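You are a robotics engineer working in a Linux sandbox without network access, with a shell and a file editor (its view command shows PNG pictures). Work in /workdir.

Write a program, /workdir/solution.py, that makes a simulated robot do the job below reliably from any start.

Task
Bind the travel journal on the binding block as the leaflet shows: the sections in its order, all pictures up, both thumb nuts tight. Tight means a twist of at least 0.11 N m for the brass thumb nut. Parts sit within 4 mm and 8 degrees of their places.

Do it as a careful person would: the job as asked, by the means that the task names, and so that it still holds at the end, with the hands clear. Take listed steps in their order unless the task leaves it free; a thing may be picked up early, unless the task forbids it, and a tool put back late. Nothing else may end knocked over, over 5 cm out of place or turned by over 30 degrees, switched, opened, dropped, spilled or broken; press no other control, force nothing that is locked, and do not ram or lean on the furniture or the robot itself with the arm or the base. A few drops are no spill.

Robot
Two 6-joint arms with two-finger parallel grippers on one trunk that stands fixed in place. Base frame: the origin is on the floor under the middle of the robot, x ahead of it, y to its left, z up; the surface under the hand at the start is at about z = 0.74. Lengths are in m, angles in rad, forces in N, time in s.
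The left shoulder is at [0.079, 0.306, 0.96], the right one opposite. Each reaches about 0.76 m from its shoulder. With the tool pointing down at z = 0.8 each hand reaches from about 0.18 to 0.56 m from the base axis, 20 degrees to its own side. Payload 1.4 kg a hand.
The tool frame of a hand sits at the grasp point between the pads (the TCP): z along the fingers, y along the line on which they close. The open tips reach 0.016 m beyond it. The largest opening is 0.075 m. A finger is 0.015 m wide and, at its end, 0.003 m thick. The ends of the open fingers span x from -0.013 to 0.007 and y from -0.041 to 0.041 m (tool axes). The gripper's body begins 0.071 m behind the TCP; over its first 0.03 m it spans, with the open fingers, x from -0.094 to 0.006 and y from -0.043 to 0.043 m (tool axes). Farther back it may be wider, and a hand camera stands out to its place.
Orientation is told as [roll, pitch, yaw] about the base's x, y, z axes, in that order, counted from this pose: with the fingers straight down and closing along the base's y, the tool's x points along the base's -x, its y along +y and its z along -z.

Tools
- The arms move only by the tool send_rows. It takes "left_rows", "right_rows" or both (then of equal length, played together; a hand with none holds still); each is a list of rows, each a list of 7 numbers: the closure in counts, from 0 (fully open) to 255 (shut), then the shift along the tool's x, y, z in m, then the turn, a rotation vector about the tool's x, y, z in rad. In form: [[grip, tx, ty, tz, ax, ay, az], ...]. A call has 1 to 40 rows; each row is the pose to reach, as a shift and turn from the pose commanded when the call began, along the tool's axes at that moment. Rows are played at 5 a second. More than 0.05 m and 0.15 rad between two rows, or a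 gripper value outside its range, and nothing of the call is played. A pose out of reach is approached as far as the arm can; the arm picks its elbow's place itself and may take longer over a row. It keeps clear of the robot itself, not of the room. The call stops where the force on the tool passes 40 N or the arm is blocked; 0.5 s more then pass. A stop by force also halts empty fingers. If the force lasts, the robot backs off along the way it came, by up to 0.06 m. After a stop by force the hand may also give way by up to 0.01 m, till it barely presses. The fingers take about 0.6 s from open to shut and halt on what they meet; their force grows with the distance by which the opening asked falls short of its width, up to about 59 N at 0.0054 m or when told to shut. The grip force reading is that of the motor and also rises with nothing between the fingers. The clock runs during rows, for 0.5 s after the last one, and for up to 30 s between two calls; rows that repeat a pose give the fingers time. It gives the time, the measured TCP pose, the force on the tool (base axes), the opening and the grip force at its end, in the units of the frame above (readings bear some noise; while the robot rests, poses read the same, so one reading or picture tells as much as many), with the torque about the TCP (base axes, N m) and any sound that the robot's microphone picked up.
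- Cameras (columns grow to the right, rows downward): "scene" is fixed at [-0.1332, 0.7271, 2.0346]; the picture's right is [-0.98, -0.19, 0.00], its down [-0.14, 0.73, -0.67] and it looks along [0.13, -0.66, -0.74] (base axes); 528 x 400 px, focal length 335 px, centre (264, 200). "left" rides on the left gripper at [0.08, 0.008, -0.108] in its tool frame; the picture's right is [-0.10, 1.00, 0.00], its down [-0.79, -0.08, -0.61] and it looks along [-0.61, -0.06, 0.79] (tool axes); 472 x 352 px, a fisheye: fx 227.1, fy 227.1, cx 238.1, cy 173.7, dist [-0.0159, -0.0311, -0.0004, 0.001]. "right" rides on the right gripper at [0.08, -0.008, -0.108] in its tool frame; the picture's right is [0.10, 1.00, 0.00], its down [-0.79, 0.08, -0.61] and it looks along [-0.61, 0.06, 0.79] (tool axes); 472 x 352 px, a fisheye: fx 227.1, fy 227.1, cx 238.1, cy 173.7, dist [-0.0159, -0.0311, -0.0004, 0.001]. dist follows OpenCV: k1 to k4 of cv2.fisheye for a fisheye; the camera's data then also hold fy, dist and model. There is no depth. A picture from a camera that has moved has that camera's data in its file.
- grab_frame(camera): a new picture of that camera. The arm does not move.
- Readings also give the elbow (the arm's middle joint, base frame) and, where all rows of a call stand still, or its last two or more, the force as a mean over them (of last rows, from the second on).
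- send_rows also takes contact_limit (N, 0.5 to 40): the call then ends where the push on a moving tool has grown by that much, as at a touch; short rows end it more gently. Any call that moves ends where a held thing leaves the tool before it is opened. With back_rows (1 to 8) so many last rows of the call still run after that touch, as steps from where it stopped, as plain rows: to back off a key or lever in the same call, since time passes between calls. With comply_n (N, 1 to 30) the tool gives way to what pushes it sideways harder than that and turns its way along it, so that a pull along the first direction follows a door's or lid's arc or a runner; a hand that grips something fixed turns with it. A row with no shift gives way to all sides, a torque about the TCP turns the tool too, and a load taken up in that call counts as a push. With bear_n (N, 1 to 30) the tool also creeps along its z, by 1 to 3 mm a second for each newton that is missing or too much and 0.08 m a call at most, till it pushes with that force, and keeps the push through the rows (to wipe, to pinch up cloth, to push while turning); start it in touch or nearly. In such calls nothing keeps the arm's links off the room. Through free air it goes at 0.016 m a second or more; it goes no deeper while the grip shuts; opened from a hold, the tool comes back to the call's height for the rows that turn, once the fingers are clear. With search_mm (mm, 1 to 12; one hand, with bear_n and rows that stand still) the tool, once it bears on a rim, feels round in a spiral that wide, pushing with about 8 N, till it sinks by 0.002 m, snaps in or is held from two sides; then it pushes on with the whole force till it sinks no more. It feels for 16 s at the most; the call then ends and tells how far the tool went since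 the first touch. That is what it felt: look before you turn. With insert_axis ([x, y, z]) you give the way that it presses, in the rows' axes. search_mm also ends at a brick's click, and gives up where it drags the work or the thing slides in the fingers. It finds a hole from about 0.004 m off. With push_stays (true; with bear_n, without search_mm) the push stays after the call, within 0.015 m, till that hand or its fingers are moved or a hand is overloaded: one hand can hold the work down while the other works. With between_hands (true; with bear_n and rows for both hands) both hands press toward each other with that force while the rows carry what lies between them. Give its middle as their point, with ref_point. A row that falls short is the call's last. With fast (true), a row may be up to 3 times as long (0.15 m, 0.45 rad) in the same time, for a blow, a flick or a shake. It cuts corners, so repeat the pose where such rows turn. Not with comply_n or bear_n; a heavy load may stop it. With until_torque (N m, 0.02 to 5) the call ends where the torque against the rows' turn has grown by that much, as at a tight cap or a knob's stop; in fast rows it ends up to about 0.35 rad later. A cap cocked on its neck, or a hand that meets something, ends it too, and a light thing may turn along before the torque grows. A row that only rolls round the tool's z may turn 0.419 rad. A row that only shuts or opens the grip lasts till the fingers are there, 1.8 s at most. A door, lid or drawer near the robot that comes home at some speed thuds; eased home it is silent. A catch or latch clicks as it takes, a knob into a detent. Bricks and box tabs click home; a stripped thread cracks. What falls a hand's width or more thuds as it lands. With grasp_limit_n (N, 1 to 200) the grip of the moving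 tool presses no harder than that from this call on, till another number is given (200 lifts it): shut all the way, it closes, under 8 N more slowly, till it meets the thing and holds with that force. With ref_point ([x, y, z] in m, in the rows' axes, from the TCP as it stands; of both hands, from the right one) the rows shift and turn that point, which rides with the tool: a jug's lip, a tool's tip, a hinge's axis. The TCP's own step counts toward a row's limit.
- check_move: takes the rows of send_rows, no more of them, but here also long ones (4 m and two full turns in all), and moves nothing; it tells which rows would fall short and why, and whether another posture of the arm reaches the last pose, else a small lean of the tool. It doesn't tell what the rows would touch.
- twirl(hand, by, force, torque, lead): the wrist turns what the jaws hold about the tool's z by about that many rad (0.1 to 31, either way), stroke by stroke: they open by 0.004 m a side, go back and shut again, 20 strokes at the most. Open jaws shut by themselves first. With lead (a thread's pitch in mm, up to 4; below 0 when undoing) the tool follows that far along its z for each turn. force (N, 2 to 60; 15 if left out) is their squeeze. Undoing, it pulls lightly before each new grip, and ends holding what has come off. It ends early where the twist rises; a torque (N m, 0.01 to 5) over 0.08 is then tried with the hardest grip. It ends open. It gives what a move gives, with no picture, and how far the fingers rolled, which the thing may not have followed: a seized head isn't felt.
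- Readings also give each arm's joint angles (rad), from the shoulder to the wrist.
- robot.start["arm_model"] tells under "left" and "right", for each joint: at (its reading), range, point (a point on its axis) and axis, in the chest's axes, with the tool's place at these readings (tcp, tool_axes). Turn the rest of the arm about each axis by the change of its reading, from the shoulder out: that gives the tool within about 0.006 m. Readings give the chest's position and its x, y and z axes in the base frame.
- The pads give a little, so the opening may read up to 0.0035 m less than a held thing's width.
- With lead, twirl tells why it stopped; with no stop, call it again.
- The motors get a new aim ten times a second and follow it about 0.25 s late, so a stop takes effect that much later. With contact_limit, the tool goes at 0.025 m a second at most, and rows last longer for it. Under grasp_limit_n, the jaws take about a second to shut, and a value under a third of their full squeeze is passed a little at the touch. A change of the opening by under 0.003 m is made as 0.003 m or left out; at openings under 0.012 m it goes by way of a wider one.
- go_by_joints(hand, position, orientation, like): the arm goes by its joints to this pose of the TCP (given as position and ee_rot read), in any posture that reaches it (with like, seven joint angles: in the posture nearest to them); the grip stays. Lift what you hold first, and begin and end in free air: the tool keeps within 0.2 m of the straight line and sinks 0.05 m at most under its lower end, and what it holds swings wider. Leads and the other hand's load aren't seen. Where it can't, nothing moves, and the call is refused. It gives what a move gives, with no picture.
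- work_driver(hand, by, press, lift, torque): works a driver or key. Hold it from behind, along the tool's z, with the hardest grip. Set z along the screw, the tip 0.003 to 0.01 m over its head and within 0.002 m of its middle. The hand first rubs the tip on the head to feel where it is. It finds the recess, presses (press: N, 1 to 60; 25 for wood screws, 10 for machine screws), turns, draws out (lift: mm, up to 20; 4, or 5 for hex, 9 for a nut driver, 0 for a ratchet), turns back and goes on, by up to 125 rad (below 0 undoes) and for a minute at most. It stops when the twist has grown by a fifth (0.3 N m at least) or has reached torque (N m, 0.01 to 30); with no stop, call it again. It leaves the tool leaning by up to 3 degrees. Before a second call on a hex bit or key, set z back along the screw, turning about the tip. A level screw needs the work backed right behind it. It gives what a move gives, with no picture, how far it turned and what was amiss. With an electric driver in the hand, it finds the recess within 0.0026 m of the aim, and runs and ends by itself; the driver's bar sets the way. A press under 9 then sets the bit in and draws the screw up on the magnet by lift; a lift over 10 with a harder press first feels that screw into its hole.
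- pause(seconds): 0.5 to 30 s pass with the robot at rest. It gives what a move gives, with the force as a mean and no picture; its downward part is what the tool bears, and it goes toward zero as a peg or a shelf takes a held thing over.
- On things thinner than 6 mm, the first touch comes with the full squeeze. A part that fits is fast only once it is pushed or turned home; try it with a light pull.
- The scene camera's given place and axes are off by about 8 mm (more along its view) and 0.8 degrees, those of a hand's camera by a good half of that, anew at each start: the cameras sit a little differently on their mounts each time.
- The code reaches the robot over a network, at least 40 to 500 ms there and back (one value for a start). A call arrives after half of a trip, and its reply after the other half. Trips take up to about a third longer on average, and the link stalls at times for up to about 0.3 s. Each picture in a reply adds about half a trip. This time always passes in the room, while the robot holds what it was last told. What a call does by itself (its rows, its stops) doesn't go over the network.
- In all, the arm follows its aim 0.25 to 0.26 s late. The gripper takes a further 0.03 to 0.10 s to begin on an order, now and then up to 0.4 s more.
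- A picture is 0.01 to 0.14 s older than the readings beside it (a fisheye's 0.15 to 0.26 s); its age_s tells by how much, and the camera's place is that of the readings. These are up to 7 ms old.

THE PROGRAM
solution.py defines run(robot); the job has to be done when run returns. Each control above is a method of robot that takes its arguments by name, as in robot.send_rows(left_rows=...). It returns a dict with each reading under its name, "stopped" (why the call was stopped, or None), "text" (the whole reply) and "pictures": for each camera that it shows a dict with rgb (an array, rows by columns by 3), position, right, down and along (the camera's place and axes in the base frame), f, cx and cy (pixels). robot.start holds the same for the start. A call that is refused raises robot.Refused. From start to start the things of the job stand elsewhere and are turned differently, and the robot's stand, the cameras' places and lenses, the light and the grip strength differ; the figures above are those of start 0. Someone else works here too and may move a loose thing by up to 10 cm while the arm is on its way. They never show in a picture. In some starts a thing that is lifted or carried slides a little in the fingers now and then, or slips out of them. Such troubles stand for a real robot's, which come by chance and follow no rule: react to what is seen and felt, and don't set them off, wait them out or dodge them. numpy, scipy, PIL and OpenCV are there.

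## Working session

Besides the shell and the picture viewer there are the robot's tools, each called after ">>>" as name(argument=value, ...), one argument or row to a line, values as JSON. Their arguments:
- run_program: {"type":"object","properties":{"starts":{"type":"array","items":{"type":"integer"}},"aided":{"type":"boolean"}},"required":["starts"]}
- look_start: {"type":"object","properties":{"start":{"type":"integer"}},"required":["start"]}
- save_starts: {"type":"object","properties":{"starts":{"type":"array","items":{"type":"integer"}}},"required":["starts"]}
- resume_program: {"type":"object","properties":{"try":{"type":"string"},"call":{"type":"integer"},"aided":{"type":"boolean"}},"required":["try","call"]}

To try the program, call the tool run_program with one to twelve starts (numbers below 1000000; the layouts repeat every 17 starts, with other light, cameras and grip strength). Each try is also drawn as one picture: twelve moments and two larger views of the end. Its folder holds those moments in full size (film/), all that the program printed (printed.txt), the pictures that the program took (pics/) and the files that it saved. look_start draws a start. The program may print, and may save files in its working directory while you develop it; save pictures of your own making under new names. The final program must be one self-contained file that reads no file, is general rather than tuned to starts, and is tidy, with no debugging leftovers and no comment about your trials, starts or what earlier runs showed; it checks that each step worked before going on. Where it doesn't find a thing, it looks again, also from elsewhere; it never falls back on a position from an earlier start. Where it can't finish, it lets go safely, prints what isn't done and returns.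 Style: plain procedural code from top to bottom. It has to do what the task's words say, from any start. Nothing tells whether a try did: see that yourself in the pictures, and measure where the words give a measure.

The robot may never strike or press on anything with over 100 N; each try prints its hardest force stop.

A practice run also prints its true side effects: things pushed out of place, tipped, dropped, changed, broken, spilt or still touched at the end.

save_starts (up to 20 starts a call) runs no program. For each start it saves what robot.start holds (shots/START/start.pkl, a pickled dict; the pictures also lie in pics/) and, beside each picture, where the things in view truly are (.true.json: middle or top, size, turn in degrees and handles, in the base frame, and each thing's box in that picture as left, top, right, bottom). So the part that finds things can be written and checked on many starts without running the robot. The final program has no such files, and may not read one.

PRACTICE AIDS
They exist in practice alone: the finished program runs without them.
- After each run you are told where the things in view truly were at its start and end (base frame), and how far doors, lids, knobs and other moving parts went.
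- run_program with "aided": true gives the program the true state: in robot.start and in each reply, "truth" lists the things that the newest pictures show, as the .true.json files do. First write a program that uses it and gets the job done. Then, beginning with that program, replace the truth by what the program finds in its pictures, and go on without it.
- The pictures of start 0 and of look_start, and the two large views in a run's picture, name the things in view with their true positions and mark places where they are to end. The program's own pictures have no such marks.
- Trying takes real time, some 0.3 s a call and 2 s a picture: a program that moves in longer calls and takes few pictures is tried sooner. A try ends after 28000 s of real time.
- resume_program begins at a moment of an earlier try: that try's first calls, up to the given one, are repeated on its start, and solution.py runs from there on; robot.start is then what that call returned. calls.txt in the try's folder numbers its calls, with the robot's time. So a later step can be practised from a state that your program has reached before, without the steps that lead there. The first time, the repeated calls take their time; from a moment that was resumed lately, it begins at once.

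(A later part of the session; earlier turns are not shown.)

```bash
cd /workdir && cat src/10_geometry.py src/20_camera.py
```

```text
"""Bind the travel journal: post bar, back cover, sections, front cover, washers, thumb nuts.

The hand cameras find the parts by fitting their outlines to the pictures, and the same sightings tell
where the soft arms truly are. Each step is checked by sight or touch and is tried anew after a mishap.
Poses are 4 x 4 matrices in the base frame; lengths are in m. The steps are listed in binding_steps().
"""
from itertools import product
from types import SimpleNamespace as Record

import cv2
import numpy as np
from scipy.optimize import linear_sum_assignment
from scipy.spatial.transform import Rotation

# ---------------------------------------------------------------- poses and arm kinematics

HANDS = ("left", "right")
SIDE = {"left": 1.0, "right": -1.0}
TOOL_DOWN = np.diag([-1.0, 1.0, -1.0])
UP = np.array([0.0, 0.0, 1.0])

# Both arms' joint angles are kept in the right arm's sense.
JOINT_LOW = np.array([-1.2, -1.4, 0.55, -1.49, 0.2, -2.02])
JOINT_HIGH = np.array([1.2, 2.0, 2.9, 1.49, 2.94, 2.02])
SHOULDER_X, SHOULDER_Y, SHOULDER_Z, SHOULDER_OUT = 0.06, 0.3, 0.96, 0.02
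UPPER_ARM, FOREARM, FOREARM_RISE, WRIST_DROP = 0.264, 0.245, 0.06, 0.074
WRIST_TO_TCP = np.array([0.044, 0.0, 0.1662])
BEAM_FRONT, BEAM_BOTTOM, BEAM_TOP = 0.149, 0.796, 0.853


def unit(v):
    v = np.asarray(v, float)
    return v / (np.linalg.norm(v, axis=-1, keepdims=True) + 1e-12)


def wrap(angle):
    return (angle + np.pi) % (2 * np.pi) - np.pi


def turn(w):
    """Rotation matrix of a rotation vector."""
    return cv2.Rodrigues(np.array(w, float))[0]


def turn_of(R):
    """Rotation vector of a rotation matrix."""
    return Rotation.from_matrix(R).as_rotvec()


def pose(p=(0, 0, 0), R=None):
    T = np.eye(4)
    T[:3, 3] = p
    if R is not None:
        T[:3, :3] = R
    return T


def flat_pose(x, y, z, yaw):
    return pose((x, y, z), turn((0, 0, yaw)))


def yaw_of(T):
    return np.arctan2(T[1, 0], T[0, 0])


def inverse(T):
    return pose(-T[:3, :3].T @ T[:3, 3], T[:3, :3].T)


def apply(T, points):
    """Points moved by a pose, or by each of many poses."""
    points = np.asarray(points, float)
    shift = T[..., :3, 3] if points.ndim == 1 or T.ndim == 2 else T[..., None, :3, 3]
    return points @ np.swapaxes(T[..., :3, :3], -1, -2) + shift


def shifted(T, d):
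    """The pose moved by d in the base frame."""
    T = T.copy()
    T[..., :3, 3] += d
    return T


def nudged(T, d):
    """The pose moved by d[:3] and turned by d[3:] about its own origin, in the outer frame's axes."""
    return pose(T[:3, 3] + d[:3], turn(d[3:]) @ T[:3, :3])


def difference(A, B):
    """The six numbers by which nudged() takes B to A."""
    return np.r_[A[:3, 3] - B[:3, 3], turn_of(A[:3, :3] @ B[:3, :3].T)]


def between(A, B, share):
    return nudged(A, share * difference(B, A))


def distance(A, B):
    """Level distance between two poses."""
    return np.linalg.norm(A[:2, 3] - B[:2, 3])


def about(axis, angles):
    """Rotation matrices about one of the three axes."""
    R = np.tile(np.eye(3), np.shape(angles) + (1, 1))
    i, j = (axis + 1) % 3, (axis + 2) % 3
    R[..., i, i] = R[..., j, j] = np.cos(angles)
    R[..., j, i], R[..., i, j] = np.sin(angles), -np.sin(angles)
    return R


def chain(hand, q):
    """Tool poses for joint angles, and each joint's axis and a point on it."""
    R = about(2, q[..., 0])
    base = np.array([SHOULDER_X, SIDE[hand] * SHOULDER_Y, SHOULDER_Z])
    across = R[..., 1]
    shoulder = base + R[..., 0] * SHOULDER_OUT
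    R = R @ about(1, q[..., 1])
    elbow = shoulder + R[..., 2] * UPPER_ARM
    R = R @ about(1, q[..., 2] - np.pi / 2)
    wrist = elbow + R @ (FOREARM, 0, FOREARM_RISE)
    R = R @ about(1, q[..., 3] - np.pi / 2)
    centre = wrist - R[..., 2] * WRIST_DROP
    swing = -R[..., 0]
    R = R @ about(0, np.pi / 2 - q[..., 4]) @ about(2, -q[..., 5]) @ TOOL_DOWN
    T = np.tile(np.eye(4), q.shape[:-1] + (1, 1))
    T[..., :3, :3], T[..., :3, 3] = R, centre + R @ WRIST_TO_TCP
    return T, [UP, across, across, across, swing, R[..., 2]], [base, shoulder, elbow, wrist, centre, centre]


def forward(hand, q):
    return chain(hand, q)[0]


def jacobian(hand, q):
    T, axes, points = chain(hand, q)
    return np.vstack([np.cross(axes, T[:3, 3] - points).T, np.transpose(axes)])


def joints_for(hand, T):
    """Elbow-up joint angles for tool poses; an elbow angle below zero means too far."""
    centre = apply(T, -WRIST_TO_TCP) - (SHOULDER_X, SIDE[hand] * SHOULDER_Y, SHOULDER_Z)
    q1 = np.arctan2(centre[..., 1], centre[..., 0])
    c, s, R = np.cos(q1)[..., None], np.sin(q1)[..., None], T[..., :3, :3] @ TOOL_DOWN
    ahead, aside = c * R[..., 0, :] + s * R[..., 1, :], c * R[..., 1, :] - s * R[..., 0, :]
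    pitch = np.arctan2(ahead[..., 2], R[..., 2, 2])
    out = np.hypot(centre[..., 0], centre[..., 1]) - SHOULDER_OUT + WRIST_DROP * np.sin(pitch)
    up = centre[..., 2] + WRIST_DROP * np.cos(pitch)
    fore = np.hypot(FOREARM, FOREARM_RISE)
    cosine = (out ** 2 + up ** 2 - UPPER_ARM ** 2 - fore ** 2) / (2 * UPPER_ARM * fore)
    bend = np.arccos(np.clip(cosine, -1, 1))
    q2 = np.arctan2(out, up) - np.arctan2(fore * np.sin(bend), UPPER_ARM + fore * np.cos(bend))
    q3 = bend + np.arctan2(FOREARM_RISE, FOREARM) - 10 * np.maximum(cosine - 1, 0)
    return np.stack([q1, q2, q3, wrap(pitch - q2 - q3 + np.pi), np.arccos(np.clip(-aside[..., 2], -1, 1)),
                     -np.arctan2(aside[..., 0], aside[..., 1])], -1)


def read_joints(reply, hand):
    """The six joints that move; the third of the seven readings never does, and the left arm's are mirrored."""
    q = np.delete(reply[hand + "_joint angles"], 2)
    return q * (-1, 1, 1, 1, -1, -1) + (0, 0, 0, 0, np.pi, 0) if hand == "left" else q


# ---------------------------------------------------------------- hand cameras

GREY = 110.0


def make_lens(picture):
    return Record(f=picture["f"], centre=np.array([picture["cx"], picture["cy"]]),
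                  k=np.asarray(picture["dist"], float), size=picture["rgb"].shape[1::-1])


def balanced(image, gains):
    """The picture with each colour scaled; what is burnt out stays so."""
    return (image * gains ** (1 - (image * GREY / 255) ** 4)).astype(np.float32)


def distortion(lens, angle):
    a2 = angle * angle
    return 1 + a2 * (lens.k[0] + a2 * (lens.k[1] + a2 * (lens.k[2] + a2 * lens.k[3])))


def pixels_of(lens, points):
    """Pixels of points given in the camera's frame."""
    r = np.hypot(points[..., 0], points[..., 1]) + 1e-12
    angle = np.minimum(np.arctan2(r, points[..., 2]), 1.45)
    return points[..., :2] * (lens.f * angle * distortion(lens, angle) / r)[..., None] + lens.centre


def rays_of(lens, pixels):
    """Unit rays, in the camera's frame, through pixels."""
    x = (np.asarray(pixels, float) - lens.centre) / lens.f
    r = np.linalg.norm(x, axis=-1) + 1e-12
    angle = r.copy()
    for _ in range(10):
        angle = np.minimum(r / distortion(lens, angle), 1.45)
    return np.concatenate([x * (np.sin(angle) / r)[..., None], np.cos(angle)[..., None]], -1)


def project(view, points):
    return pixels_of(view.lens, (np.asarray(points, float) - view.T[:3, 3]) @ view.T[:3, :3])


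def on_plane(view, pixels, z):
    """Where the rays through pixels meet the level plane at height z."""
    rays = rays_of(view.lens, pixels) @ view.T[:3, :3].T
    return view.T[:3, 3] + rays * ((z - view.T[2, 3]) / np.minimum(rays[..., 2], -1e-3))[..., None]


def sample(image, pixels):
    """Interpolated image values; the result has the pixels' shape."""
    flat = np.asarray(pixels, np.float32).reshape(-1, 2)
    count = len(flat)
    padded = np.zeros((-(-max(count, 1) // 1024) * 1024, 2), np.float32)
    padded[:count] = flat
    values = cv2.remap(image, padded.reshape(-1, 1024, 2), None, cv2.INTER_LINEAR)
    return values.reshape((-1,) + image.shape[2:])[:count].reshape(np.shape(pixels)[:-1] + image.shape[2:])


# One finger's outline as its camera sees it, in tool axes from the pad's face: back, tip, inner edge.
FINGER_OUTLINE = 1e-3 * np.array([(6.3, 17.6, -37.9), (5.75, 7.4, -12.4), (5.4, 2.55, 15.9), (4.55, 0.3, 16.0),
                                  (-5.8, 0.3, 16.65), (-17.9, 0.1, 2.0), (-51.3, 2.3, -35.2)])
FINGER_ROOT = 1e-3 * np.array([(-70, 3, -58), (6, 0, -66), (6, 27, -64), (6, 24, -50)])
TIP_DEPTH = 0.016
GRIPPER_FRONT = 1e-3 * np.array([(6, y, -60) for y in np.linspace(-64, 64, 9)])


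def clear_mask(lens, mount, opening):
    """Pixels that show the room: inside the lens's circle and not hidden by the gripper."""
    width, height = lens.size
    columns, rows = np.meshgrid(np.arange(width), np.arange(height))
    inside = np.hypot(columns - lens.centre[0], rows - lens.centre[1]) < 0.98 * width / 2
    inside &= (rows > 1) & (columns > 1) & (columns < width - 2)
    hidden = np.zeros((height, width), np.uint8)
    to_camera = inverse(mount)
    for sign in (1, -1):
        corners = (np.vstack([FINGER_OUTLINE, FINGER_ROOT]) + (0, opening / 2, 0)) * (1, sign, 1)
        ring = np.vstack([np.linspace(a, b, 5) for a, b in zip(corners, np.roll(corners, -1, 0))])
        cv2.fillPoly(hidden, [np.round(pixels_of(lens, apply(to_camera, ring))).astype(np.int32)], 1)
    front = pixels_of(lens, apply(to_camera, GRIPPER_FRONT))
    body = np.vstack([front, (front[-1, 0], height), (front[0, 0], height)])
    cv2.fillPoly(hidden, [np.round(body).astype(np.int32)], 1)
    hidden = cv2.dilate(hidden, cv2.getStructuringElement(cv2.MORPH_ELLIPSE, (5, 5)))
    return (inside & (hidden == 0)).astype(np.float32)


def without(view, corners):
    """The view with what lies behind a convex body masked out."""
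    corners = np.asarray(corners, float)
    between = np.vstack([corners * t + corners[:, None].reshape(-1, 1, 3) * (1 - t) for t in (0, 0.25, 0.5)])
    pixels = np.round(project(view, between.reshape(-1, 3))).astype(np.int32)
    hidden = np.zeros(view.clear.shape, np.uint8)
    cv2.fillConvexPoly(hidden, cv2.convexHull(pixels), 1)
    masked = Record(**vars(view))
    masked.clear = view.clear * (cv2.dilate(hidden, np.ones((5, 5), np.uint8)) == 0)
    return masked


# ---------------------------------------------------------------- fitting outlines to edges

def line_edge(a, b, outward, like, spacing=0.004, sigma=0.35):
    """Sample points of a straight edge; like() rates the colour expected on its inner side."""
    a, b = np.array(a, float), np.array(b, float)
    count = max(2, int(round(np.linalg.norm(b - a) / spacing)))
    points = a + ((np.arange(count) + 0.5) / count)[:, None] * (b - a)
    return Record(points=points, tangents=np.tile(unit(b - a), (count, 1)),
                  outward=np.tile(unit(outward), (count, 1)), like=like, sigma=sigma)


def arc_edge(centre, radius, angles, sense, like, sigma=0.35):
    """Sample points of a circle about z; sense is 1 for a disc's rim and -1 for a hole's."""
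    radial = np.stack([np.cos(angles), np.sin(angles), np.zeros(len(angles))], 1)
    return Record(points=np.array(centre, float) + radius * radial, tangents=np.cross(UP, radial),
                  outward=sense * radial, like=like, sigma=sigma)


def find_edges(view, T, edges, reach):
    """Searches across each modelled edge point for the picture's edge."""
    sizes = [len(e.points) for e in edges]
    local = np.vstack([e.points for e in edges])
    points = apply(T, local)
    at = project(view, points)
    along = unit(project(view, points + 1e-4 * np.vstack([e.tangents for e in edges]) @ T[:3, :3].T) - at)
    out = project(view, points + 1e-4 * np.vstack([e.outward for e in edges]) @ T[:3, :3].T) - at
    normal = along[:, ::-1] * (-1, 1)
    normal = normal * np.where((normal * out).sum(1) < 0, -1, 1)[:, None]
    steps = np.arange(-np.ceil(reach) - 2.5, np.ceil(reach) + 2.6, 0.5)
    grid = at[:, None] + steps[None, :, None] * normal[:, None]
    profile = sum(sample(view.image, grid + k * along[:, None]) for k in (-0.8, 0, 0.8)) / 3
    strength = np.linalg.norm(profile[:, 4:] - profile[:, :-4], axis=2)[:, 2:-2]
    likeness = np.vstack([e.like(p) for e, p in zip(edges, np.split(profile, np.cumsum(sizes)[:-1]))])
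    clear = sample(view.clear, grid) > 0.99
    offsets = steps[5:-5]
    before, peak, after = strength[:, :-2], strength[:, 1:-1], strength[:, 2:]
    inner, outer = likeness[:, 1:-9], likeness[:, 9:-1]
    score = np.sqrt(peak) * inner * (1.15 - np.minimum(outer / (inner + 1e-3), 1))
    score *= (peak >= before) & (peak > after) & (peak > 0.07) & clear[:, 3:-7] & clear[:, 7:-3]
    score *= (inner > 0.15) * np.exp(-0.5 * (offsets / (0.8 * reach)) ** 2)
    rows, best = np.arange(len(at)), score.argmax(1)
    a, b, c = before[rows, best], peak[rows, best], after[rows, best]
    shift = offsets[best] + 0.25 * (a - c) / np.minimum(a - 2 * b + c, -1e-6)
    middle = len(steps) // 2
    visible = clear[:, middle - 3:middle + 4].all(1)
    found = visible & (score[rows, best] > 0)
    sigma = np.repeat([e.sigma for e in edges], sizes) * np.hypot(1, 0.2 / np.maximum(b, 1e-3))
    return Record(local=local[found], pixels=(at + shift[:, None] * normal)[found], normal=normal[found],
                  sigma=sigma[found], visible=int(visible.sum()), total=len(at),
                  edge=np.repeat(np.arange(len(edges)), sizes)[found])


def edge_errors(view, T, found):
    """Pixel errors of the found edge points, and how they change as the pose is nudged."""
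    points = apply(T, found.local)
    at = project(view, points)
    slope = np.stack([((project(view, points + 1e-5 * e) - at) * found.normal).sum(1) / 1e-5 for e in np.eye(3)], 1)
    return ((found.pixels - at) * found.normal).sum(1), np.hstack([slope, np.cross(points - T[:3, 3], slope)])


def fit_outline(view, T, outline, spread, reaches=(6, 4, 2.5, 2)):
    """Moves a pose till the outline lies on the picture's edges.

    outline(eye) gives the edges for a camera at eye in the thing's frame; spread holds how far
    the pose may be off (six standard deviations, or their covariance).
    """
    spread = np.asarray(spread, float)
    prior = np.zeros((7, 7))
    prior[:6, :6] = np.diag(spread ** -2.0) if spread.ndim == 1 else np.linalg.inv(spread)
    prior[6, 6] = 0.1 ** -2
    guess, swell = T, 0.0
    for reach in reaches:
        found = find_edges(view, T, outline(apply(inverse(T), view.T[:3, 3])), reach)
        if len(found.local) < 6:
            return Record(T=guess, support=0.0, seen=found.visible / found.total, count=0, info=np.zeros((6, 6)))
        for scale in (reach, 0.5 * reach, max(0.25 * reach, 0.6)):
            errors, slopes = edge_errors(view, T, found)
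            errors, slopes = errors - swell, np.c_[slopes, np.ones(len(errors))]
            weights = 1 / ((1 + (errors / scale) ** 2) ** 2 * (found.sigma ** 2 + (0.2 * scale) ** 2))
            info = slopes.T @ (slopes * weights[:, None])
            step = np.linalg.solve(info + prior,
                                   slopes.T @ (weights * errors) - prior @ np.r_[difference(T, guess), swell])
            T, swell = nudged(T, step[:6]), swell + step[6]
    good = np.abs(edge_errors(view, T, found)[0] - swell) < 0.9
    info = info[:6, :6] - np.outer(info[:6, 6], info[6, :6]) / (info[6, 6] + prior[6, 6])
    return Record(T=T, support=good.sum() / max(found.visible, 1), seen=found.visible / found.total,
                  count=int(good.sum()), info=info, found=found, good=good)


def worth(fit):
    return fit.count * fit.support ** 2


def fit_flat(view, T, outline, spread, reaches=(8, 5, 3, 2, 2)):
    """Fits a plate or the block. Their edges run side by side, so a fit that is not good is tried from nearby too."""
    fits = [fit_outline(view, T, outline, spread, reaches)]
    for u, v in ((0, 0), (4, 0), (-4, 0), (8, 0), (-8, 0), (0, 4), (0, -4)) if fits[0].support < 0.93 else ():
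        fits.append(fit_outline(view, T @ pose((u / 1000, v / 1000, 0)), outline, spread, (12, 8, 5, 3, 2, 2)))
    return max(fits, key=lambda fit: worth(fit) * (1.15 if fit is fits[0] else 1))


def like_paint(colour, dimmest=0.6, brightest=1.55, spread=0.09, sheens=(0,)):
    """Rates colours by their nearness to a paint under dimmer or brighter light, which may burn it out."""
    gains = np.geomspace(dimmest, brightest, 2 + int(np.log(brightest / dimmest) / 0.12))
    shades = np.vstack([np.hypot(gains[:, None] * colour, sheen) for sheen in sheens])
    shades = (np.minimum(shades, 255) / GREY).astype(np.float32)
    sizes = (shades ** 2).sum(1)
    scales = (spread * np.sqrt(sizes) + 0.04) ** -2

    def rate(values):
        misses = ((values ** 2).sum(-1)[..., None] - 2 * values @ shades.T + sizes) * scales
        return np.exp(-0.5 * misses.min(-1))
    return rate


def highest(level):
    """Rates the parts of each profile by a level, from its lowest to its highest."""
    low, high = level.min(-1, keepdims=True), level.max(-1, keepdims=True)
    return 0.05 + 0.95 * (level - low) / (high - low + 1e-3)


def like_any(values):
    return np.ones(values.shape[:-1], np.float32)


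def like_darker(values):
    return highest(-values.sum(-1))


def like_brighter(values):
    return highest(values.sum(-1))


def brassiness(values):
    return values @ np.float32([0.8, 0.4, -1.2]) / (values.sum(-1) + 0.3) ** 0.75


def like_brass(values):
    return highest(brassiness(values))


def like_shiny(values):
    """Rates brass that may be burnt out by the light."""
    return highest(brassiness(values) + 2.5 * np.maximum(values[..., 1] - 1.8, 0))


def finger_edges(opening):
    edges = []
    for sign in (1, -1):
        corners = (FINGER_OUTLINE + (0, opening / 2, 0)) * (1, sign, 1)
        outward = [(0, sign, 0), (0, sign, 0), (0, 0, 1), (0, -sign, 0), (0, -sign, 0), (0, -sign, 0)]
        for a, b, out in zip(corners[:-1], corners[1:], outward):
            trim = 0.08 if np.linalg.norm(b - a) > 0.004 else 0.1
            edges.append(line_edge(a + trim * (b - a), b - trim * (b - a), out, like_darker, 0.003))
    return edges


def find_mount(view, nominal, opening):
    """The camera's true place on its hand, from the fingers in a picture with a light background."""
    own = Record(image=view.image, lens=view.lens, T=np.eye(4), clear=np.ones(view.image.shape[:2], np.float32))
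    edges = finger_edges(opening)
    lever = np.eye(6)
    lever[:3, 3:] = np.cross(np.eye(3), inverse(nominal)[:3, 3]).T
    spread = lever @ np.diag([0.0035] * 3 + [0.005] * 3) ** 2 @ lever.T
    fit = fit_outline(own, inverse(nominal), lambda eye: edges, spread, (18, 12, 8, 5, 3, 2, 2))
    return inverse(fit.T), fit.support


# ---------------------------------------------------------------- searching a picture for a flat pattern

WORK_AREA = np.array([[0.12, -0.66], [0.86, 0.66]])


def patch(u0, u1, v0, v1, step=0.008):
    """Points spread over a rectangle."""
    u, v = np.meshgrid(*[np.linspace(a, b, 1 + int(round((b - a) / step))) for a, b in ((u0, u1), (v0, v1))])
    return np.stack([u.ravel(), v.ravel(), 0 * u.ravel()], 1)


def border(u0, u1, v0, v1, step=0.012):
    return np.vstack([patch(u0, u1, v0, v0, step), patch(u0, u1, v1, v1, step),
                      patch(u0, u0, v0, v1, step), patch(u1, u1, v0, v1, step)])


def from_above(view, z, cell, area=WORK_AREA, farthest=0.5):
    """The picture laid out on the level plane at height z, without what the robot's crossbeam hides."""
    low = np.maximum(area[0], view.T[:2, 3] - farthest)
    high = np.maximum(np.minimum(area[1], view.T[:2, 3] + farthest), low + 4 * cell)
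    x, y = np.meshgrid(np.arange(low[0], high[0], cell), np.arange(low[1], high[1], cell), indexing="ij")
    points = np.stack([x, y, np.full(x.shape, z)], -1)
    pixels = project(view, points)
    clear = (sample(view.clear, pixels) > 0.99) & (np.linalg.norm(points - view.T[:3, 3], axis=-1) < farthest)
    for height in (BEAM_BOTTOM, BEAM_TOP):
        clear &= x + (view.T[0, 3] - x) * (height - z) / (view.T[2, 3] - z) > BEAM_FRONT + 0.005
    return Record(image=sample(view.image, pixels), clear=clear.astype(np.float32), points=points, cell=cell)


def match_pattern(plan, marks, yaws, count=2, stride=2):
    """The best flat poses of a pattern in a plan. Each mark is a colour rating, its points and its weight."""
    maps = [rate(plan.image) * plan.clear for rate, _, _ in marks]
    size = np.linalg.norm(marks[0][1], axis=1).max()
    box = 2 * int(size / plan.cell) + 1
    filled = cv2.boxFilter(maps[0], -1, (box, box), normalize=False, borderType=cv2.BORDER_CONSTANT) * plan.cell ** 2
    spots = np.argwhere(filled[::stride, ::stride] > 0.25 * len(marks[0][1]) * 0.008 ** 2) * stride
    if not len(spots):
        return []
    pad = int(max(np.linalg.norm(points, axis=1).max() for _, points, _ in marks) / plan.cell) + 2
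    width = plan.clear.shape[1] + 2 * pad
    clear, maps = np.pad(plan.clear, pad).ravel(), [np.pad(m, pad).ravel() for m in maps]
    origins = (spots + pad) @ (width, 1)
    scores = np.zeros((len(spots), len(yaws)))
    for k, yaw in enumerate(yaws):
        for values, (_, points, weight) in zip(maps, marks):
            at = origins[:, None] + np.round((points @ turn((0, 0, yaw)).T)[:, :2] / plan.cell).astype(int) @ (width, 1)
            seen = clear[at].mean(1)
            scores[:, k] += weight * values[at].mean(1) / np.maximum(seen, 0.65 if weight > 0 else 0.3)
    found = []
    for _ in range(count):
        spot, k = np.unravel_index(scores.argmax(), scores.shape)
        if scores[spot, k] > 0.3:
            found.append(flat_pose(*plan.points[tuple(spots[spot])], yaws[k]))
        near = np.linalg.norm(spots - spots[spot], axis=1) * plan.cell < 0.6 * size
        scores[np.ix_(near, np.abs(wrap(yaws - yaws[k])) < 0.7)] = 0
    return found
```

```bash
cd /workdir && cat src/30_arms.py src/40_models.py
```

```text
# ---------------------------------------------------------------- moving the soft arms

FULL_OPENING = 0.075
GEAR_PLAY = 1e-3 * np.array([2.8, 0, 0, 0.5, 1.6, 1.1])
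WORK_POSTURE = np.array([0.0, 0.6, 1.55, 1.0, np.pi / 2, 0.0])
JOINT_GIVE = 1e-3 * np.array([0, 7.0, -5.6, -17.0, -13.6, 0])


def camera_pose(picture):
    axes = np.array([picture["right"], picture["down"], picture["along"]]).T
    return pose(picture["position"], turn(turn_of(axes)))


def new_arm(hand, start):
    q, picture = read_joints(start, hand), start["pictures"][hand]
    tool = forward(hand, q)
    mount = inverse(tool) @ camera_pose(picture)
    return Record(hand=hand, q=q, joints=start[hand + "_joint angles"], play=np.zeros(6), command=tool, calls=0,
                  sense=np.zeros(6),
                  gap=FULL_OPENING, opening=FULL_OPENING, twist=0.0, berth=0.022, held=None, mount=mount,
                  lens=make_lens(picture), gains=np.ones(3), offsets=np.zeros(6), shift=np.zeros(3), wrist=np.eye(4))


def tool_at(arm, q):
    """Where the fingers truly are when the joints read q."""
    return shifted(forward(arm.hand, q + arm.offsets + JOINT_GIVE * (q - WORK_POSTURE)), arm.shift) @ arm.wrist


def tool_of(arm):
    return tool_at(arm, arm.q + arm.play)


def joints_at(arm, T):
    q = joints_for(arm.hand, shifted(T @ inverse(arm.wrist), -arm.shift)) - arm.offsets
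    return WORK_POSTURE + (q - WORK_POSTURE) / (1 + JOINT_GIVE)


def joint_room(q):
    """How far the joint nearest to its limit is from it."""
    return np.minimum(q - JOINT_LOW, JOINT_HIGH - q).min(-1)


def body_room(arm, q, gap=FULL_OPENING):
    """How far the hand may still come toward the robot's crossbeam and shoulders."""
    tips = gap / 2 + 0.0035
    corners = [(x, side * y, z) for side in (1, -1) for x, y, z in (
        (0.006, tips, 0.016), (-0.006, tips, 0.016), (0.006, tips + 0.014, -0.035), (-0.114, 0.045, -0.035),
                                                                    (0.095, 0.012, -0.121),
        (-0.053, 0.063, -0.054), (0.001, 0.063, -0.054), (-0.053, 0.063, -0.067), (0.001, 0.063, -0.067))]
    x, y, z = np.moveaxis(apply(forward(arm.hand, q), corners), -1, 0)
    beam = np.linalg.norm(np.maximum([x - BEAM_FRONT, np.abs(y) - 0.426, z - BEAM_TOP, BEAM_BOTTOM - z], 0), axis=0)
    shoulder = np.linalg.norm([x - SHOULDER_X, np.abs(y) - SHOULDER_Y, np.maximum(z - 1.0, 0)], axis=0) - 0.05
    return np.minimum(beam, shoulder).min(-1) - arm.berth


def room_at(arm, poses, gap=FULL_OPENING):
    """The joint angles for many poses, and the room that is left there; a millimetre from the body counts as 0.02 rad."""
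    q = joints_at(arm, poses)
    room = joint_room(q)
    near = (poses[..., 0, 3] < 0.35) & (room > -0.1)
    room[near] = np.minimum(room[near], 20 * body_room(arm, q[near], gap))
    return q, room


def friction(hand, q):
    """How far each joint sags past its command, and how far it trails it."""
    wrist = chain(hand, q)[2][4]
    out = np.hypot(wrist[0] - SHOULDER_X, wrist[1] - SIDE[hand] * SHOULDER_Y) - 0.4
    return (1e-3 * np.array([0, 3 + 12 * out, 2.5, 0, 0, 0]),
            1e-3 * np.array([5.8, 22.5 + 62 * out, 12.5, 9, 10, 8.5]))


def take_up_play(arm, q):
    arm.play = np.clip(arm.play - (q - arm.q), -GEAR_PLAY, GEAR_PLAY)
    arm.q = q


def take_readings(job, reply):
    for hand, arm in job.arms.items():
        take_up_play(arm, read_joints(reply, hand))
        arm.joints, arm.opening, arm.twist = reply[hand + "_joint angles"], reply[hand + "_opening"], reply[hand + "_ft_torque"][2]


def resting_command(arm):
    """The commanded pose under which the joints stay where they are."""
    return forward(arm.hand, np.clip(arm.q - friction(arm.hand, arm.q)[0], JOINT_LOW - 0.03, JOINT_HIGH + 0.03))


def pin_command(job, arm):
    """Commands the pose that the arm has, so that the commanded pose is known again: a stop resets it, and it drifts."""
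    T = resting_command(arm)
    angles = Rotation.from_matrix(T[:3, :3] @ TOOL_DOWN).as_euler("xyz")
    try:
        reply = job.robot.go_by_joints(hand=arm.hand, position=T[:3, 3].tolist(), orientation=angles.tolist(),
                                       like=list(arm.joints))
    except job.robot.Refused:
        return
    take_readings(job, reply)
    arm.command, arm.sense, arm.calls = T, np.zeros(6), 0


def send(job, arm, commands, **options):
    """Plays commanded poses, one a row. Returns why the robot stopped, or None."""
    poses = [arm.command]
    for T in commands:
        step = difference(T, poses[-1])
        count = int(max(np.linalg.norm(step[:3]) / 0.048, np.linalg.norm(step[3:]) / 0.145)) + 1
        poses += [between(poses[-1], T, k / count) for k in range(1, count + 1)]
    grip = float(np.clip(255 * (1 - arm.gap / FULL_OPENING), 0, 255))
    poses = poses[1:]
    while poses:
        rows = []
        for T in poses[:40]:
            relative = inverse(arm.command) @ T
            rows.append([grip] + relative[:3, 3].tolist() + turn_of(relative[:3, :3]).tolist())
            if np.linalg.norm(rows[-1][4:]) > 2.8:
                break
        reply = job.robot.send_rows(**{arm.hand + "_rows": rows}, **options)
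        arm.command, poses, arm.calls = poses[len(rows) - 1], poses[len(rows):], arm.calls + 1
        take_readings(job, reply)
        if reply["stopped"] or "out of reach" in reply["text"]:
            arm.berth += 0.003 * ("robot's body" in reply["text"])
            for each in job.arms.values():
                each.command = resting_command(each)
                pin_command(job, each)
            return reply["stopped"] or "a pose was out of reach"
    return None


def command_for(arm, motors):
    return forward(arm.hand, np.clip(motors, JOINT_LOW - (0, 0, 0.1, 0.04, 0.04, 0.035), JOINT_HIGH + 0.035))


def follow(job, arm, path, rest=2, **options):
    """Leads the arm along joint angles, commanding each joint ahead by its friction."""
    level, sense = arm.q + arm.play, np.zeros(6)
    levels, senses = [level], [sense]
    for q in path:
        moving = np.abs(q - level) > 0.002
        sense = np.where(moving, np.sign(q - level), sense)
        level = np.where(moving | (sense * (q - level) > 0), q, level)
        levels.append(level)
        senses.append(sense)
    commands = []
    for level, sense, coming in zip(levels, senses, senses[1:] + senses[-1:]):
        sag, band = friction(arm.hand, level)
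        lead = np.where(coming != sense, 0.7 * coming, sense)
        motor = level + np.where(lead == 0, -arm.play, lead * (band + GEAR_PLAY))
        commands.append(command_for(arm, motor - sag))
    for level in levels[1:len(levels) // 2]:
        take_up_play(arm, level)
    arm.sense = senses[-1]
    stopped = send(job, arm, commands + commands[-1:] * rest, **options)
    if stopped:
        raise RuntimeError("the %s arm was stopped: %s" % (arm.hand, stopped))


def eased(length, limit):
    """Shares of a way, one a row, that start and end gently; length and limit are in the same unit."""
    count = int(np.ceil(length / limit))
    steps = np.minimum(np.minimum(np.arange(1, count + 3), np.arange(count + 2, 0, -1)) ** 1.5 / 5, 1)
    return np.cumsum(steps) / steps.sum()


def straight_path(arm, start, goal, speed):
    step = difference(goal, start)
    length = max(np.linalg.norm(step[:3]), 0.2 * np.linalg.norm(step[3:]), 1e-6)
    return [joints_at(arm, between(start, goal, share)) for share in eased(length, speed / 5)]


def move(job, arm, *goals, speed=0.05, rest=2):
    """Moves the fingers in straight lines through the poses."""
    path, start = [], tool_of(arm)
    for goal in goals:
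        path += straight_path(arm, start, goal, speed)
        start = goal
    if min(joint_room(q) for q in path) < min(-0.06, joint_room(arm.q) - 0.03):
        raise RuntimeError("a pose is out of the %s arm's reach" % arm.hand)
    follow(job, arm, path, rest)


def sunk(arm, q, point, height):
    """The joint angles at which the shoulder alone has brought a point of the tool to this height."""
    for _ in range(3):
        at = apply(tool_at(arm, q), point)
        q = q + np.eye(6)[1] * (at[2] - height) / (bearing(arm, at)[1] - 0.02)
    return q


def correction(q, slopes, error, movers):
    """A small step of the joints that takes an error away; those that are of little use are left alone."""
    give = movers * np.array([0.005, 0.012, 0.008, 0.02, 0.02, 0.03]) ** 2
    for _ in range(3):
        step = give * (slopes.T @ np.linalg.solve(slopes * give @ slopes.T + np.eye(6), error))
        stuck = np.where(step > 0, q + step > JOINT_HIGH + 0.02, q + step < JOINT_LOW - 0.02)
        give = np.where(stuck | (np.linalg.norm(slopes * step, axis=0) < 0.35), 0, give)
    return np.where(give > 0, step, 0)


def settle(job, arm, goal, point=(0, 0, 0.012), within=(0.0007, 0.001, 0.02, 0.012), tries=5, ahead=False):
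    """Corrects what friction left: within holds the level, height, tilt and turn errors allowed at a point of the tool.

    The wrist does it if it can, as it moves more finely. With ahead, the goal is to be met when the shoulder sinks.
    """
    allowed = np.array(within)[[0, 0, 1, 2, 2, 3]]
    goal = goal @ pose(point)

    def miss(q):
        return difference(goal, tool_at(arm, sunk(arm, q, point, goal[2, 3]) if ahead else q) @ pose(point)) / allowed

    for attempt in range(tries + 1):
        q = arm.q + arm.play
        error = miss(q)
        worst = max(np.hypot(*error[:2]), np.abs(error[2:]).max())
        if attempt == tries or worst < 1:
            return worst
        slopes = np.array([(error - miss(q + 1e-4 * e)) / 1e-4 for e in np.eye(6)]).T
        step = correction(q, slopes, error, np.array([0, not ahead, 0, 1, 1, 1]))
        if np.abs(error - slopes @ step).max() > 0.8:
            step = correction(q, slopes, error, np.array([1, not ahead, 1, 1, 1, 1]))
        sag, band = friction(arm.hand, q)
        sense = np.sign(step)
        fresh = q + step - sag + sense * (band + GEAR_PLAY)
        further = np.clip(joints_for(arm.hand, arm.command) + 0.9 * step, fresh - 0.008, fresh + 0.008)
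        motors = np.where(sense == 0, arm.q - sag, np.where(sense == arm.sense, further, fresh))
        arm.sense = sense
        stopped = send(job, arm, [command_for(arm, motors)] * 3)
        if stopped:
            raise RuntimeError("the %s arm was stopped: %s" % (arm.hand, stopped))


def set_grip(job, arm, gap, force=None, rows=2):
    """Opens or shuts the fingers to a gap while the joints stay where they are."""
    arm.gap, arm.sense = gap, np.zeros(6)
    send(job, arm, [resting_command(arm)] * rows, **({"grasp_limit_n": force} if force else {}))


def look(job, arm):
    image = balanced(job.robot.grab_frame(camera=arm.hand)["pictures"][arm.hand]["rgb"] / GREY, arm.gains)
    return placed(Record(arm=arm, q=arm.q + arm.play, lens=arm.lens, image=image, gilding=gilding(image),
                         clear=clear_mask(arm.lens, arm.mount, arm.opening)))


def placed(view):
    """Sets the view's camera pose by what is now known of the arm."""
    view.T = tool_at(view.arm, view.q) @ view.arm.mount
    return view


# ---------------------------------------------------------------- learning where the hands truly are

# Per arm: six joint offsets, the fingers' error in the work posture, and a shift and turn of the hand.
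ERROR_SPREAD = np.array([0.012, 0.018, 0.018, 0.06, 0.04, 0.06, 0.003, 0.003, 0.008] + [0.0012] * 3 + [0.006] * 3)
POSE_NOISE = np.diag([0.0007] * 3 + [0.004] * 3) ** 2


def set_errors(arm, errors):
    arm.offsets = errors[:6]
    arm.shift = errors[6:9] + (forward(arm.hand, WORK_POSTURE) - forward(arm.hand, WORK_POSTURE + arm.offsets))[:3, 3]
    arm.wrist = pose(errors[9:12], turn(errors[12:]))


def note_sighting(job, view, fit, place):
    """Keeps a sighting of a thing that lies level; place is shared by all sightings of it at that spot."""
    weight = fit.info @ np.linalg.inv(3 * np.eye(6) + POSE_NOISE @ fit.info)
    job.sightings.append(Record(arm=view.arm, q=view.q, seen=inverse(view.T @ inverse(view.arm.mount)) @ fit.T,
                                weight=(weight + weight.T) / 2, place=place))


def calibrate(job, rounds=2):
    """Finds the arms' errors and the things' places that agree best with all sightings."""
    places = list({id(s.place): s.place for s in job.sightings}.values())
    column = {id(place): 30 + 3 * k for k, place in enumerate(places)}
    home = {hand: jacobian(hand, WORK_POSTURE)[:3] for hand in HANDS}
    prior = np.r_[np.tile(ERROR_SPREAD, 2), np.tile((0.007, 0.007, 0.07), len(places))] ** -2.0
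    for _ in range(rounds):
        normal, slope = np.diag(prior), -prior * np.r_[job.errors, np.zeros(3 * len(places))]
        for s in job.sightings:
            _, axes, points = chain(s.arm.hand, s.q + s.arm.offsets)
            tool = tool_at(s.arm, s.q)
            thing, R = tool @ s.seen, tool[:3, :3]
            slopes = np.zeros((6, 18))
            slopes[:, :6] = np.vstack([np.cross(axes, thing[:3, 3] - s.arm.shift - points).T - home[s.arm.hand],
                                       np.transpose(axes)])
            slopes[:3, 6:9], slopes[:3, 9:12] = np.eye(3), R
            slopes[:, 12:15] = np.vstack([np.cross(R.T, thing[:3, 3] - tool[:3, 3]).T, R])
            slopes[[0, 1, 5], [15, 16, 17]] = -1
            error = difference(s.place.T, thing)
            weight = s.weight / (1 + error @ s.weight @ error / 25)
            at = np.r_[15 * HANDS.index(s.arm.hand) + np.arange(15), column[id(s.place)] + np.arange(3)]
            normal[np.ix_(at, at)] += slopes.T @ weight @ slopes
            slope[at] += slopes.T @ weight @ error
        step = np.linalg.solve(normal, slope)
        job.errors = job.errors + step[:30]
        for k, hand in enumerate(HANDS):
            set_errors(job.arms[hand], job.errors[15 * k:15 * k + 15])
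        for place in places:
            x, y, yaw = step[column[id(place)]:][:3]
            place.T = nudged(place.T, np.array([x, y, 0, 0, 0, yaw]))


# ---------------------------------------------------------------- what the things look like

TABLE_Z, REST_Z, BLOCK_Z = 0.74, 0.754, 0.77
SECTION_PAINTS = {"purple": (150, 97, 180), "yellow": (250, 202, 46), "teal": (53, 161, 152), "red": (232, 66, 54),
                  "green": (94, 156, 58), "pink": (262, 182, 199), "blue": (66, 98, 179), "orange": (264, 155, 66)}
PAINTS = dict(SECTION_PAINTS, back=(66, 58, 53), front=(148, 82, 42))
LIKE = {name: like_paint(np.array(colour), spread=0.08) for name, colour in PAINTS.items()}
MATT_PAINTS = dict(PAINTS, pink=(255, 143, 160), orange=(255, 127, 32))
LIKE_NEAR = {name: like_paint(np.array(colour), 0.3, 1.6, 0.08, (0, 45, 70)) if name in SECTION_PAINTS else
             like_paint(np.array(colour), 0.45, 1.6, 0.08, (0, 45, 70, 95, 120))
             for name, colour in MATT_PAINTS.items()}
LIKE_WOOD = like_paint(np.array((225, 172, 113)), 0.62, 1.4, 0.07)
LIKE_PAPER = like_paint(np.array((250, 236, 205)), 0.7, 1.4, 0.12)

# A plate is a section or a cover. Its frame lies in the middle of its top, x from the holes to the free end.
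PLATE_HALF = np.array([0.085, 0.0279])
HOLES = np.array([(-0.073, 0.018, 0), (-0.073, -0.018, 0)])
NEAR_SIGHT = 0.16  # within this distance the paper in a section's side shows apart from its paint
PICTURES = dict({name: (-0.0225, 0.0783, -0.0203, 0.0203) for name in SECTION_PAINTS},
                front=(0.0377, 0.0725, -0.024, 0.024))


def thickness(name):
    return 0.004 if name in SECTION_PAINTS else 0.0035


def box_edges(u0, u1, v0, v1, z, sense, like, sigma=0.35, trim=0.002):
    """The four sides of a level rectangle; sense is 1 where like() rates its inside and -1 its outside."""
    return [line_edge((u0 + trim, v0, z), (u1 - trim, v0, z), (0, -sense, 0), like, sigma=sigma),
            line_edge((u0 + trim, v1, z), (u1 - trim, v1, z), (0, sense, 0), like, sigma=sigma),
            line_edge((u0, v0 + trim, z), (u0, v1 - trim, z), (-sense, 0, 0), like, sigma=sigma),
            line_edge((u1, v0 + trim, z), (u1, v1 - trim, z), (sense, 0, 0), like, sigma=sigma)]


def plate_outline(name, holes=True):
    like, (length, width) = LIKE_NEAR[name], PLATE_HALF

    def outline(eye):
        edges = box_edges(-length, length, -width, width, 0, 1, like)
        for edge in edges:
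            facing = (eye - edge.points[0]) @ edge.outward[0] / max(eye[2], 0.01)
            if facing > 0:
                edge.sigma = 0.35 + min(1.5 * facing, 1.0)
                if name == "back":
                    edge.points[:, 2] = -0.003
                elif name != "front":
                    blurred = np.linalg.norm(eye - edge.points, axis=1) > NEAR_SIGHT * facing / np.hypot(1, facing)
                    edge.points[:, 2] = np.where(blurred, -0.003 * (edge.points[:, 0] > -0.05), -0.0005)
        if holes:
            edges += [arc_edge(hole, 0.0033, np.arange(8) * np.pi / 4, -1, like, 0.5) for hole in HOLES]
        if name in PICTURES:
            edges += box_edges(*PICTURES[name], 0, -1, like)
        return edges
    return outline


def plate_marks(name):
    points = patch(-0.081, 0.081, -0.024, 0.024)
    marks = [(LIKE[name], border(-0.092, 0.092, -0.036, 0.036), -0.7)]
    if name in PICTURES:
        u0, u1, _, v1 = PICTURES[name]
        printed = (points[:, 0] > u0 - 0.002) & (points[:, 0] < u1 + 0.002) & (np.abs(points[:, 1]) < v1 + 0.002)
        marks.append((LIKE[name], points[printed][::2], -0.4))
        points = points[~printed]
    return [(LIKE[name], points, 1.0)] + marks


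# The block's frame is that of a plate's underside when the plate lies in its place.
BLOCK_HALF, BLOCK_BASE = np.array([0.102, 0.05]), -0.012
POCKET = pose((-0.073, 0, -0.004))
POCKET_HALF = np.array([0.0099, 0.028])
SWATCHES = np.array([(-0.0801 + 0.02405 * k, -0.0407, BLOCK_BASE + 0.0004) for k in range(8)])


def facing(edges, eye, least):
    """Those edges whose outer side the eye is on."""
    return [e for e in edges if (eye - e.points[0]) @ e.outward[0] > least]


def block_outline(bare):
    def outline(eye):
        length, width = BLOCK_HALF
        rim = box_edges(-length, length, -width, width, BLOCK_BASE - 0.0005, 1, like_brighter)[1:]
        edges = [e for e in rim if not facing([e], eye, 0.004)]
        for u, v, z in SWATCHES:
            edges += box_edges(u - 0.0068, u + 0.0068, v - 0.0058, v + 0.0058, z, -1, like_brighter, 0.4)
        if bare:
            (u, _, _), (du, dv) = POCKET[:3, 3], POCKET_HALF
            edges += facing(box_edges(u - du, u + du, -dv, dv, 0, -1, like_brighter, 0.3), eye, 0.004)
            edges += facing(box_edges(-0.09, 0, -0.03, 0.03, 0, 1, like_brighter, 0.3)[2:3], eye, 0.02)
        return edges
    return outline


def block_marks():
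    digits = SWATCHES - (0.012, 0, 0)
    return [(LIKE_WOOD, patch(-0.096, 0.096, -0.022, 0.044, 0.011), 1.0), (LIKE_WOOD, SWATCHES, -0.3),
            (LIKE_PAPER, np.vstack([digits + (0, v, 0) for v in (-0.004, 0.004)]), 0.4),
            (LIKE_WOOD, border(-0.115, 0.115, -0.063, 0.063), -0.8)]


# The bar's frame lies in the middle of its underside, a nut's and a washer's in their middle; z is the bore.
BAR_HALF, BAR_THICKNESS, BAR_CENTRE = np.array([0.009, 0.027]), 0.004, 0.014
POST_Y, POST_RADIUS, POST_TOP, POST_FLAT = 0.018, 0.0027, 0.06, 0.0012
NUT_RADIUS, NUT_HEIGHT = 0.0076, 0.013
WASHER_RADIUS, WASHER_HEIGHT = 0.009, 0.005
RING_SIZE = {"nut": (NUT_RADIUS, NUT_HEIGHT / 2), "washer": (WASHER_RADIUS, WASHER_HEIGHT / 2)}


def box_corners(low, high):
    return np.array([(x, y, z) for x in (low[0], high[0]) for y in (low[1], high[1]) for z in (low[2], high[2])])


def rod_edges(centre, radius, z0, z1, eye, like, sigma=0.35):
    """The two sides of an upright rod as the eye sees them."""
    across = np.cross(UP, unit((eye - centre) * (1, 1, 0)))
    return [line_edge(centre + s * radius * across + z0 * UP, centre + s * radius * across + z1 * UP, s * across,
                      like, 0.003, sigma) for s in (1, -1)]


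def arc_toward(eye, count, span):
    return np.arctan2(eye[1], eye[0]) + np.linspace(-span, span, count)


def post_edges(eye, lowest):
    edges = []
    for y in (POST_Y, -POST_Y):
        foot, tip = np.array([0, y, 0]), np.array([0, y, POST_TOP])
        across = unit(np.cross(UP, eye - tip))
        tip = tip + 0.7 * POST_FLAT * np.cross(UP, across) * np.sign(eye[2] - POST_TOP)
        edges += rod_edges(foot, POST_RADIUS, lowest, POST_TOP - 0.005, eye, like_brass)
        edges.append(line_edge(tip - 0.0007 * across, tip + 0.0007 * across, np.cross(eye - tip, across), like_any))
    return edges


def behind_base(eye, point):
    crossing = point + (eye - point) * (point[2] - BAR_THICKNESS / 2) / (point[2] - eye[2])
    return (np.abs(crossing[:2]) < BAR_HALF).all()


def bar_outline(eye):
    edges = [edge for edge in post_edges(eye, 0.012) if eye[2] > 0 or not behind_base(eye, edge.points.mean(0))]
    face, back = (BAR_THICKNESS, 0) if eye[2] > 0 else (0, BAR_THICKNESS)
    for edge in box_edges(-BAR_HALF[0], BAR_HALF[0], -BAR_HALF[1], BAR_HALF[1], face, 1, like_shiny, trim=0.0025):
        steep = (eye - edge.points[0]) @ edge.outward[0] / abs(eye[2])
        if steep > 0:
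            edge.points[:, 2] = back if steep > 1.2 else 0.7 * face + 0.3 * back
            edge.sigma = 0.35 + min(steep, 0.6)
        edges.append(edge)
    return edges


def nut_outline(eye):
    end, shoulder = np.copysign([NUT_HEIGHT / 2, NUT_HEIGHT / 2 - 0.0005], eye[2])
    edges = rod_edges(np.zeros(3), NUT_RADIUS, -0.005, 0.005, eye, like_brass, 0.5)
    edges.append(arc_edge((0, 0, shoulder), NUT_RADIUS, arc_toward(-eye, 13, 1.35), 1, like_brass))
    edges.append(arc_edge((0, 0, -shoulder), NUT_RADIUS, arc_toward(eye, 9, 1.35), 1, like_brass, 0.7))
    if abs(unit(eye)[2]) > 0.5:
        edges.append(arc_edge((0, 0, end), 0.0028, np.arange(10) * np.pi / 5, -1, like_brighter))
    return edges


def washer_outline(eye):
    face, steep = np.copysign(WASHER_HEIGHT / 2, eye[2]) * UP, abs(unit(eye)[2])
    hole = [arc_edge(face, 0.0034, arc_toward(-eye, 9, 1.9), -1, like_brighter)] if steep > 0.3 else []
    if steep > 0.45:
        return hole + [arc_edge(face, WASHER_RADIUS, arc_toward(-eye, 24, 3.01), 1, like_any)]
    return (hole + rod_edges(np.zeros(3), WASHER_RADIUS, -0.0015, 0.0015, eye, like_any)
            + [arc_edge(side * face, WASHER_RADIUS, arc_toward(-side * eye, 11, 1.2), 1, like_any) for side in (1, -1)])


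def kind_of(name):
    return "plate" if name in PAINTS else name.split()[-1]


def outline_of(name):
    if name in PAINTS:
        return plate_outline(name)
    return {"block": block_outline(True), "bar": bar_outline, "nut": nut_outline,
            "washer": washer_outline}[kind_of(name)]


def boxes_of(name):
    """Boxes, each as its lowest and highest corner, that hold a thing."""
    if name in PAINTS:
        return [(np.r_[-PLATE_HALF, -thickness(name)], np.r_[PLATE_HALF, 0])]
    if name == "block":
        return [(np.r_[-BLOCK_HALF, TABLE_Z - BLOCK_Z], np.r_[BLOCK_HALF, BLOCK_BASE]),
                ((-0.09, -0.034, BLOCK_BASE), (-0.057, 0.034, 0)), ((-0.057, -0.022, BLOCK_BASE), (0.087, 0.022, 0))]
    if name == "bar":
        return [(np.r_[-BAR_HALF, 0], np.r_[BAR_HALF, BAR_THICKNESS])] + [
            ((-POST_RADIUS, y - POST_RADIUS, 0), (POST_RADIUS, y + POST_RADIUS, POST_TOP)) for y in (POST_Y, -POST_Y)]
    half = np.array(RING_SIZE[kind_of(name)])[[0, 0, 1]]
    return [(-half, half)]


def corners_of(name):
    return np.vstack([box_corners(*box) for box in boxes_of(name)])


def paint_misses(colour):
    """How unlike each paint a colour is, allowing for more or less light and for sheen."""
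    gains, sheens = [a.reshape(-1, 1) for a in np.meshgrid(np.geomspace(0.55, 1.7, 40), np.arange(-30, 61, 5))]
    odd = (np.log(gains[:, 0]) / 0.2) ** 2 + (sheens[:, 0] / 15) ** 2
    return {name: ((((np.clip(gains * paint + sheens, 0, 255) - colour) / (4 + 0.025 * colour)) ** 2).sum(1)
                   + odd).min()
            for name, paint in PAINTS.items()}


def colour_at(view, points):
    """The middle colour at those points that the view shows, or None."""
    pixels = project(view, points)
    shown = sample(view.clear, pixels) > 0.99
    return np.median(sample(view.image, pixels)[shown], 0) * GREY if shown.sum() >= 4 else None


def has_paint(view, T, name):
    colour = colour_at(view, apply(T, plate_marks(name)[0][1]))
    misses = paint_misses(colour) if colour is not None else None
    return misses is not None and misses[name] < min(misses.values()) + 3


def spot_flat(view, name, z, spread):
    """Looks all over a picture for the block or a plate that lies at about this height."""
    plan = from_above(view, z + (BLOCK_BASE / 2 if name == "block" else 0), 0.0025)
    marks, fits = block_marks() if name == "block" else plate_marks(name), []
    yaws, count, slips = np.arange(48) * np.pi / 24, 2, [(0, 0, 0)]
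    if name == "back":  # it looks alike from both ends, and much like its own shadow
        yaws, count, slips = yaws[:24], 3, patch(-0.015, 0.015, -0.012, 0.012, 0.013)
    for T in match_pattern(plan, marks, yaws, count):
        T[2, 3] = z
        fits += [fit_outline(view, T @ pose(slip), outline_of(name), spread, (10, 7, 5, 3, 2, 2)) for slip in slips]
    fits = [fit for fit in fits if fit.support > 0.6 and fit.seen > 0.55
            and (name == "block" or has_paint(view, fit.T, name))]
    return max(fits, key=worth, default=None)
```

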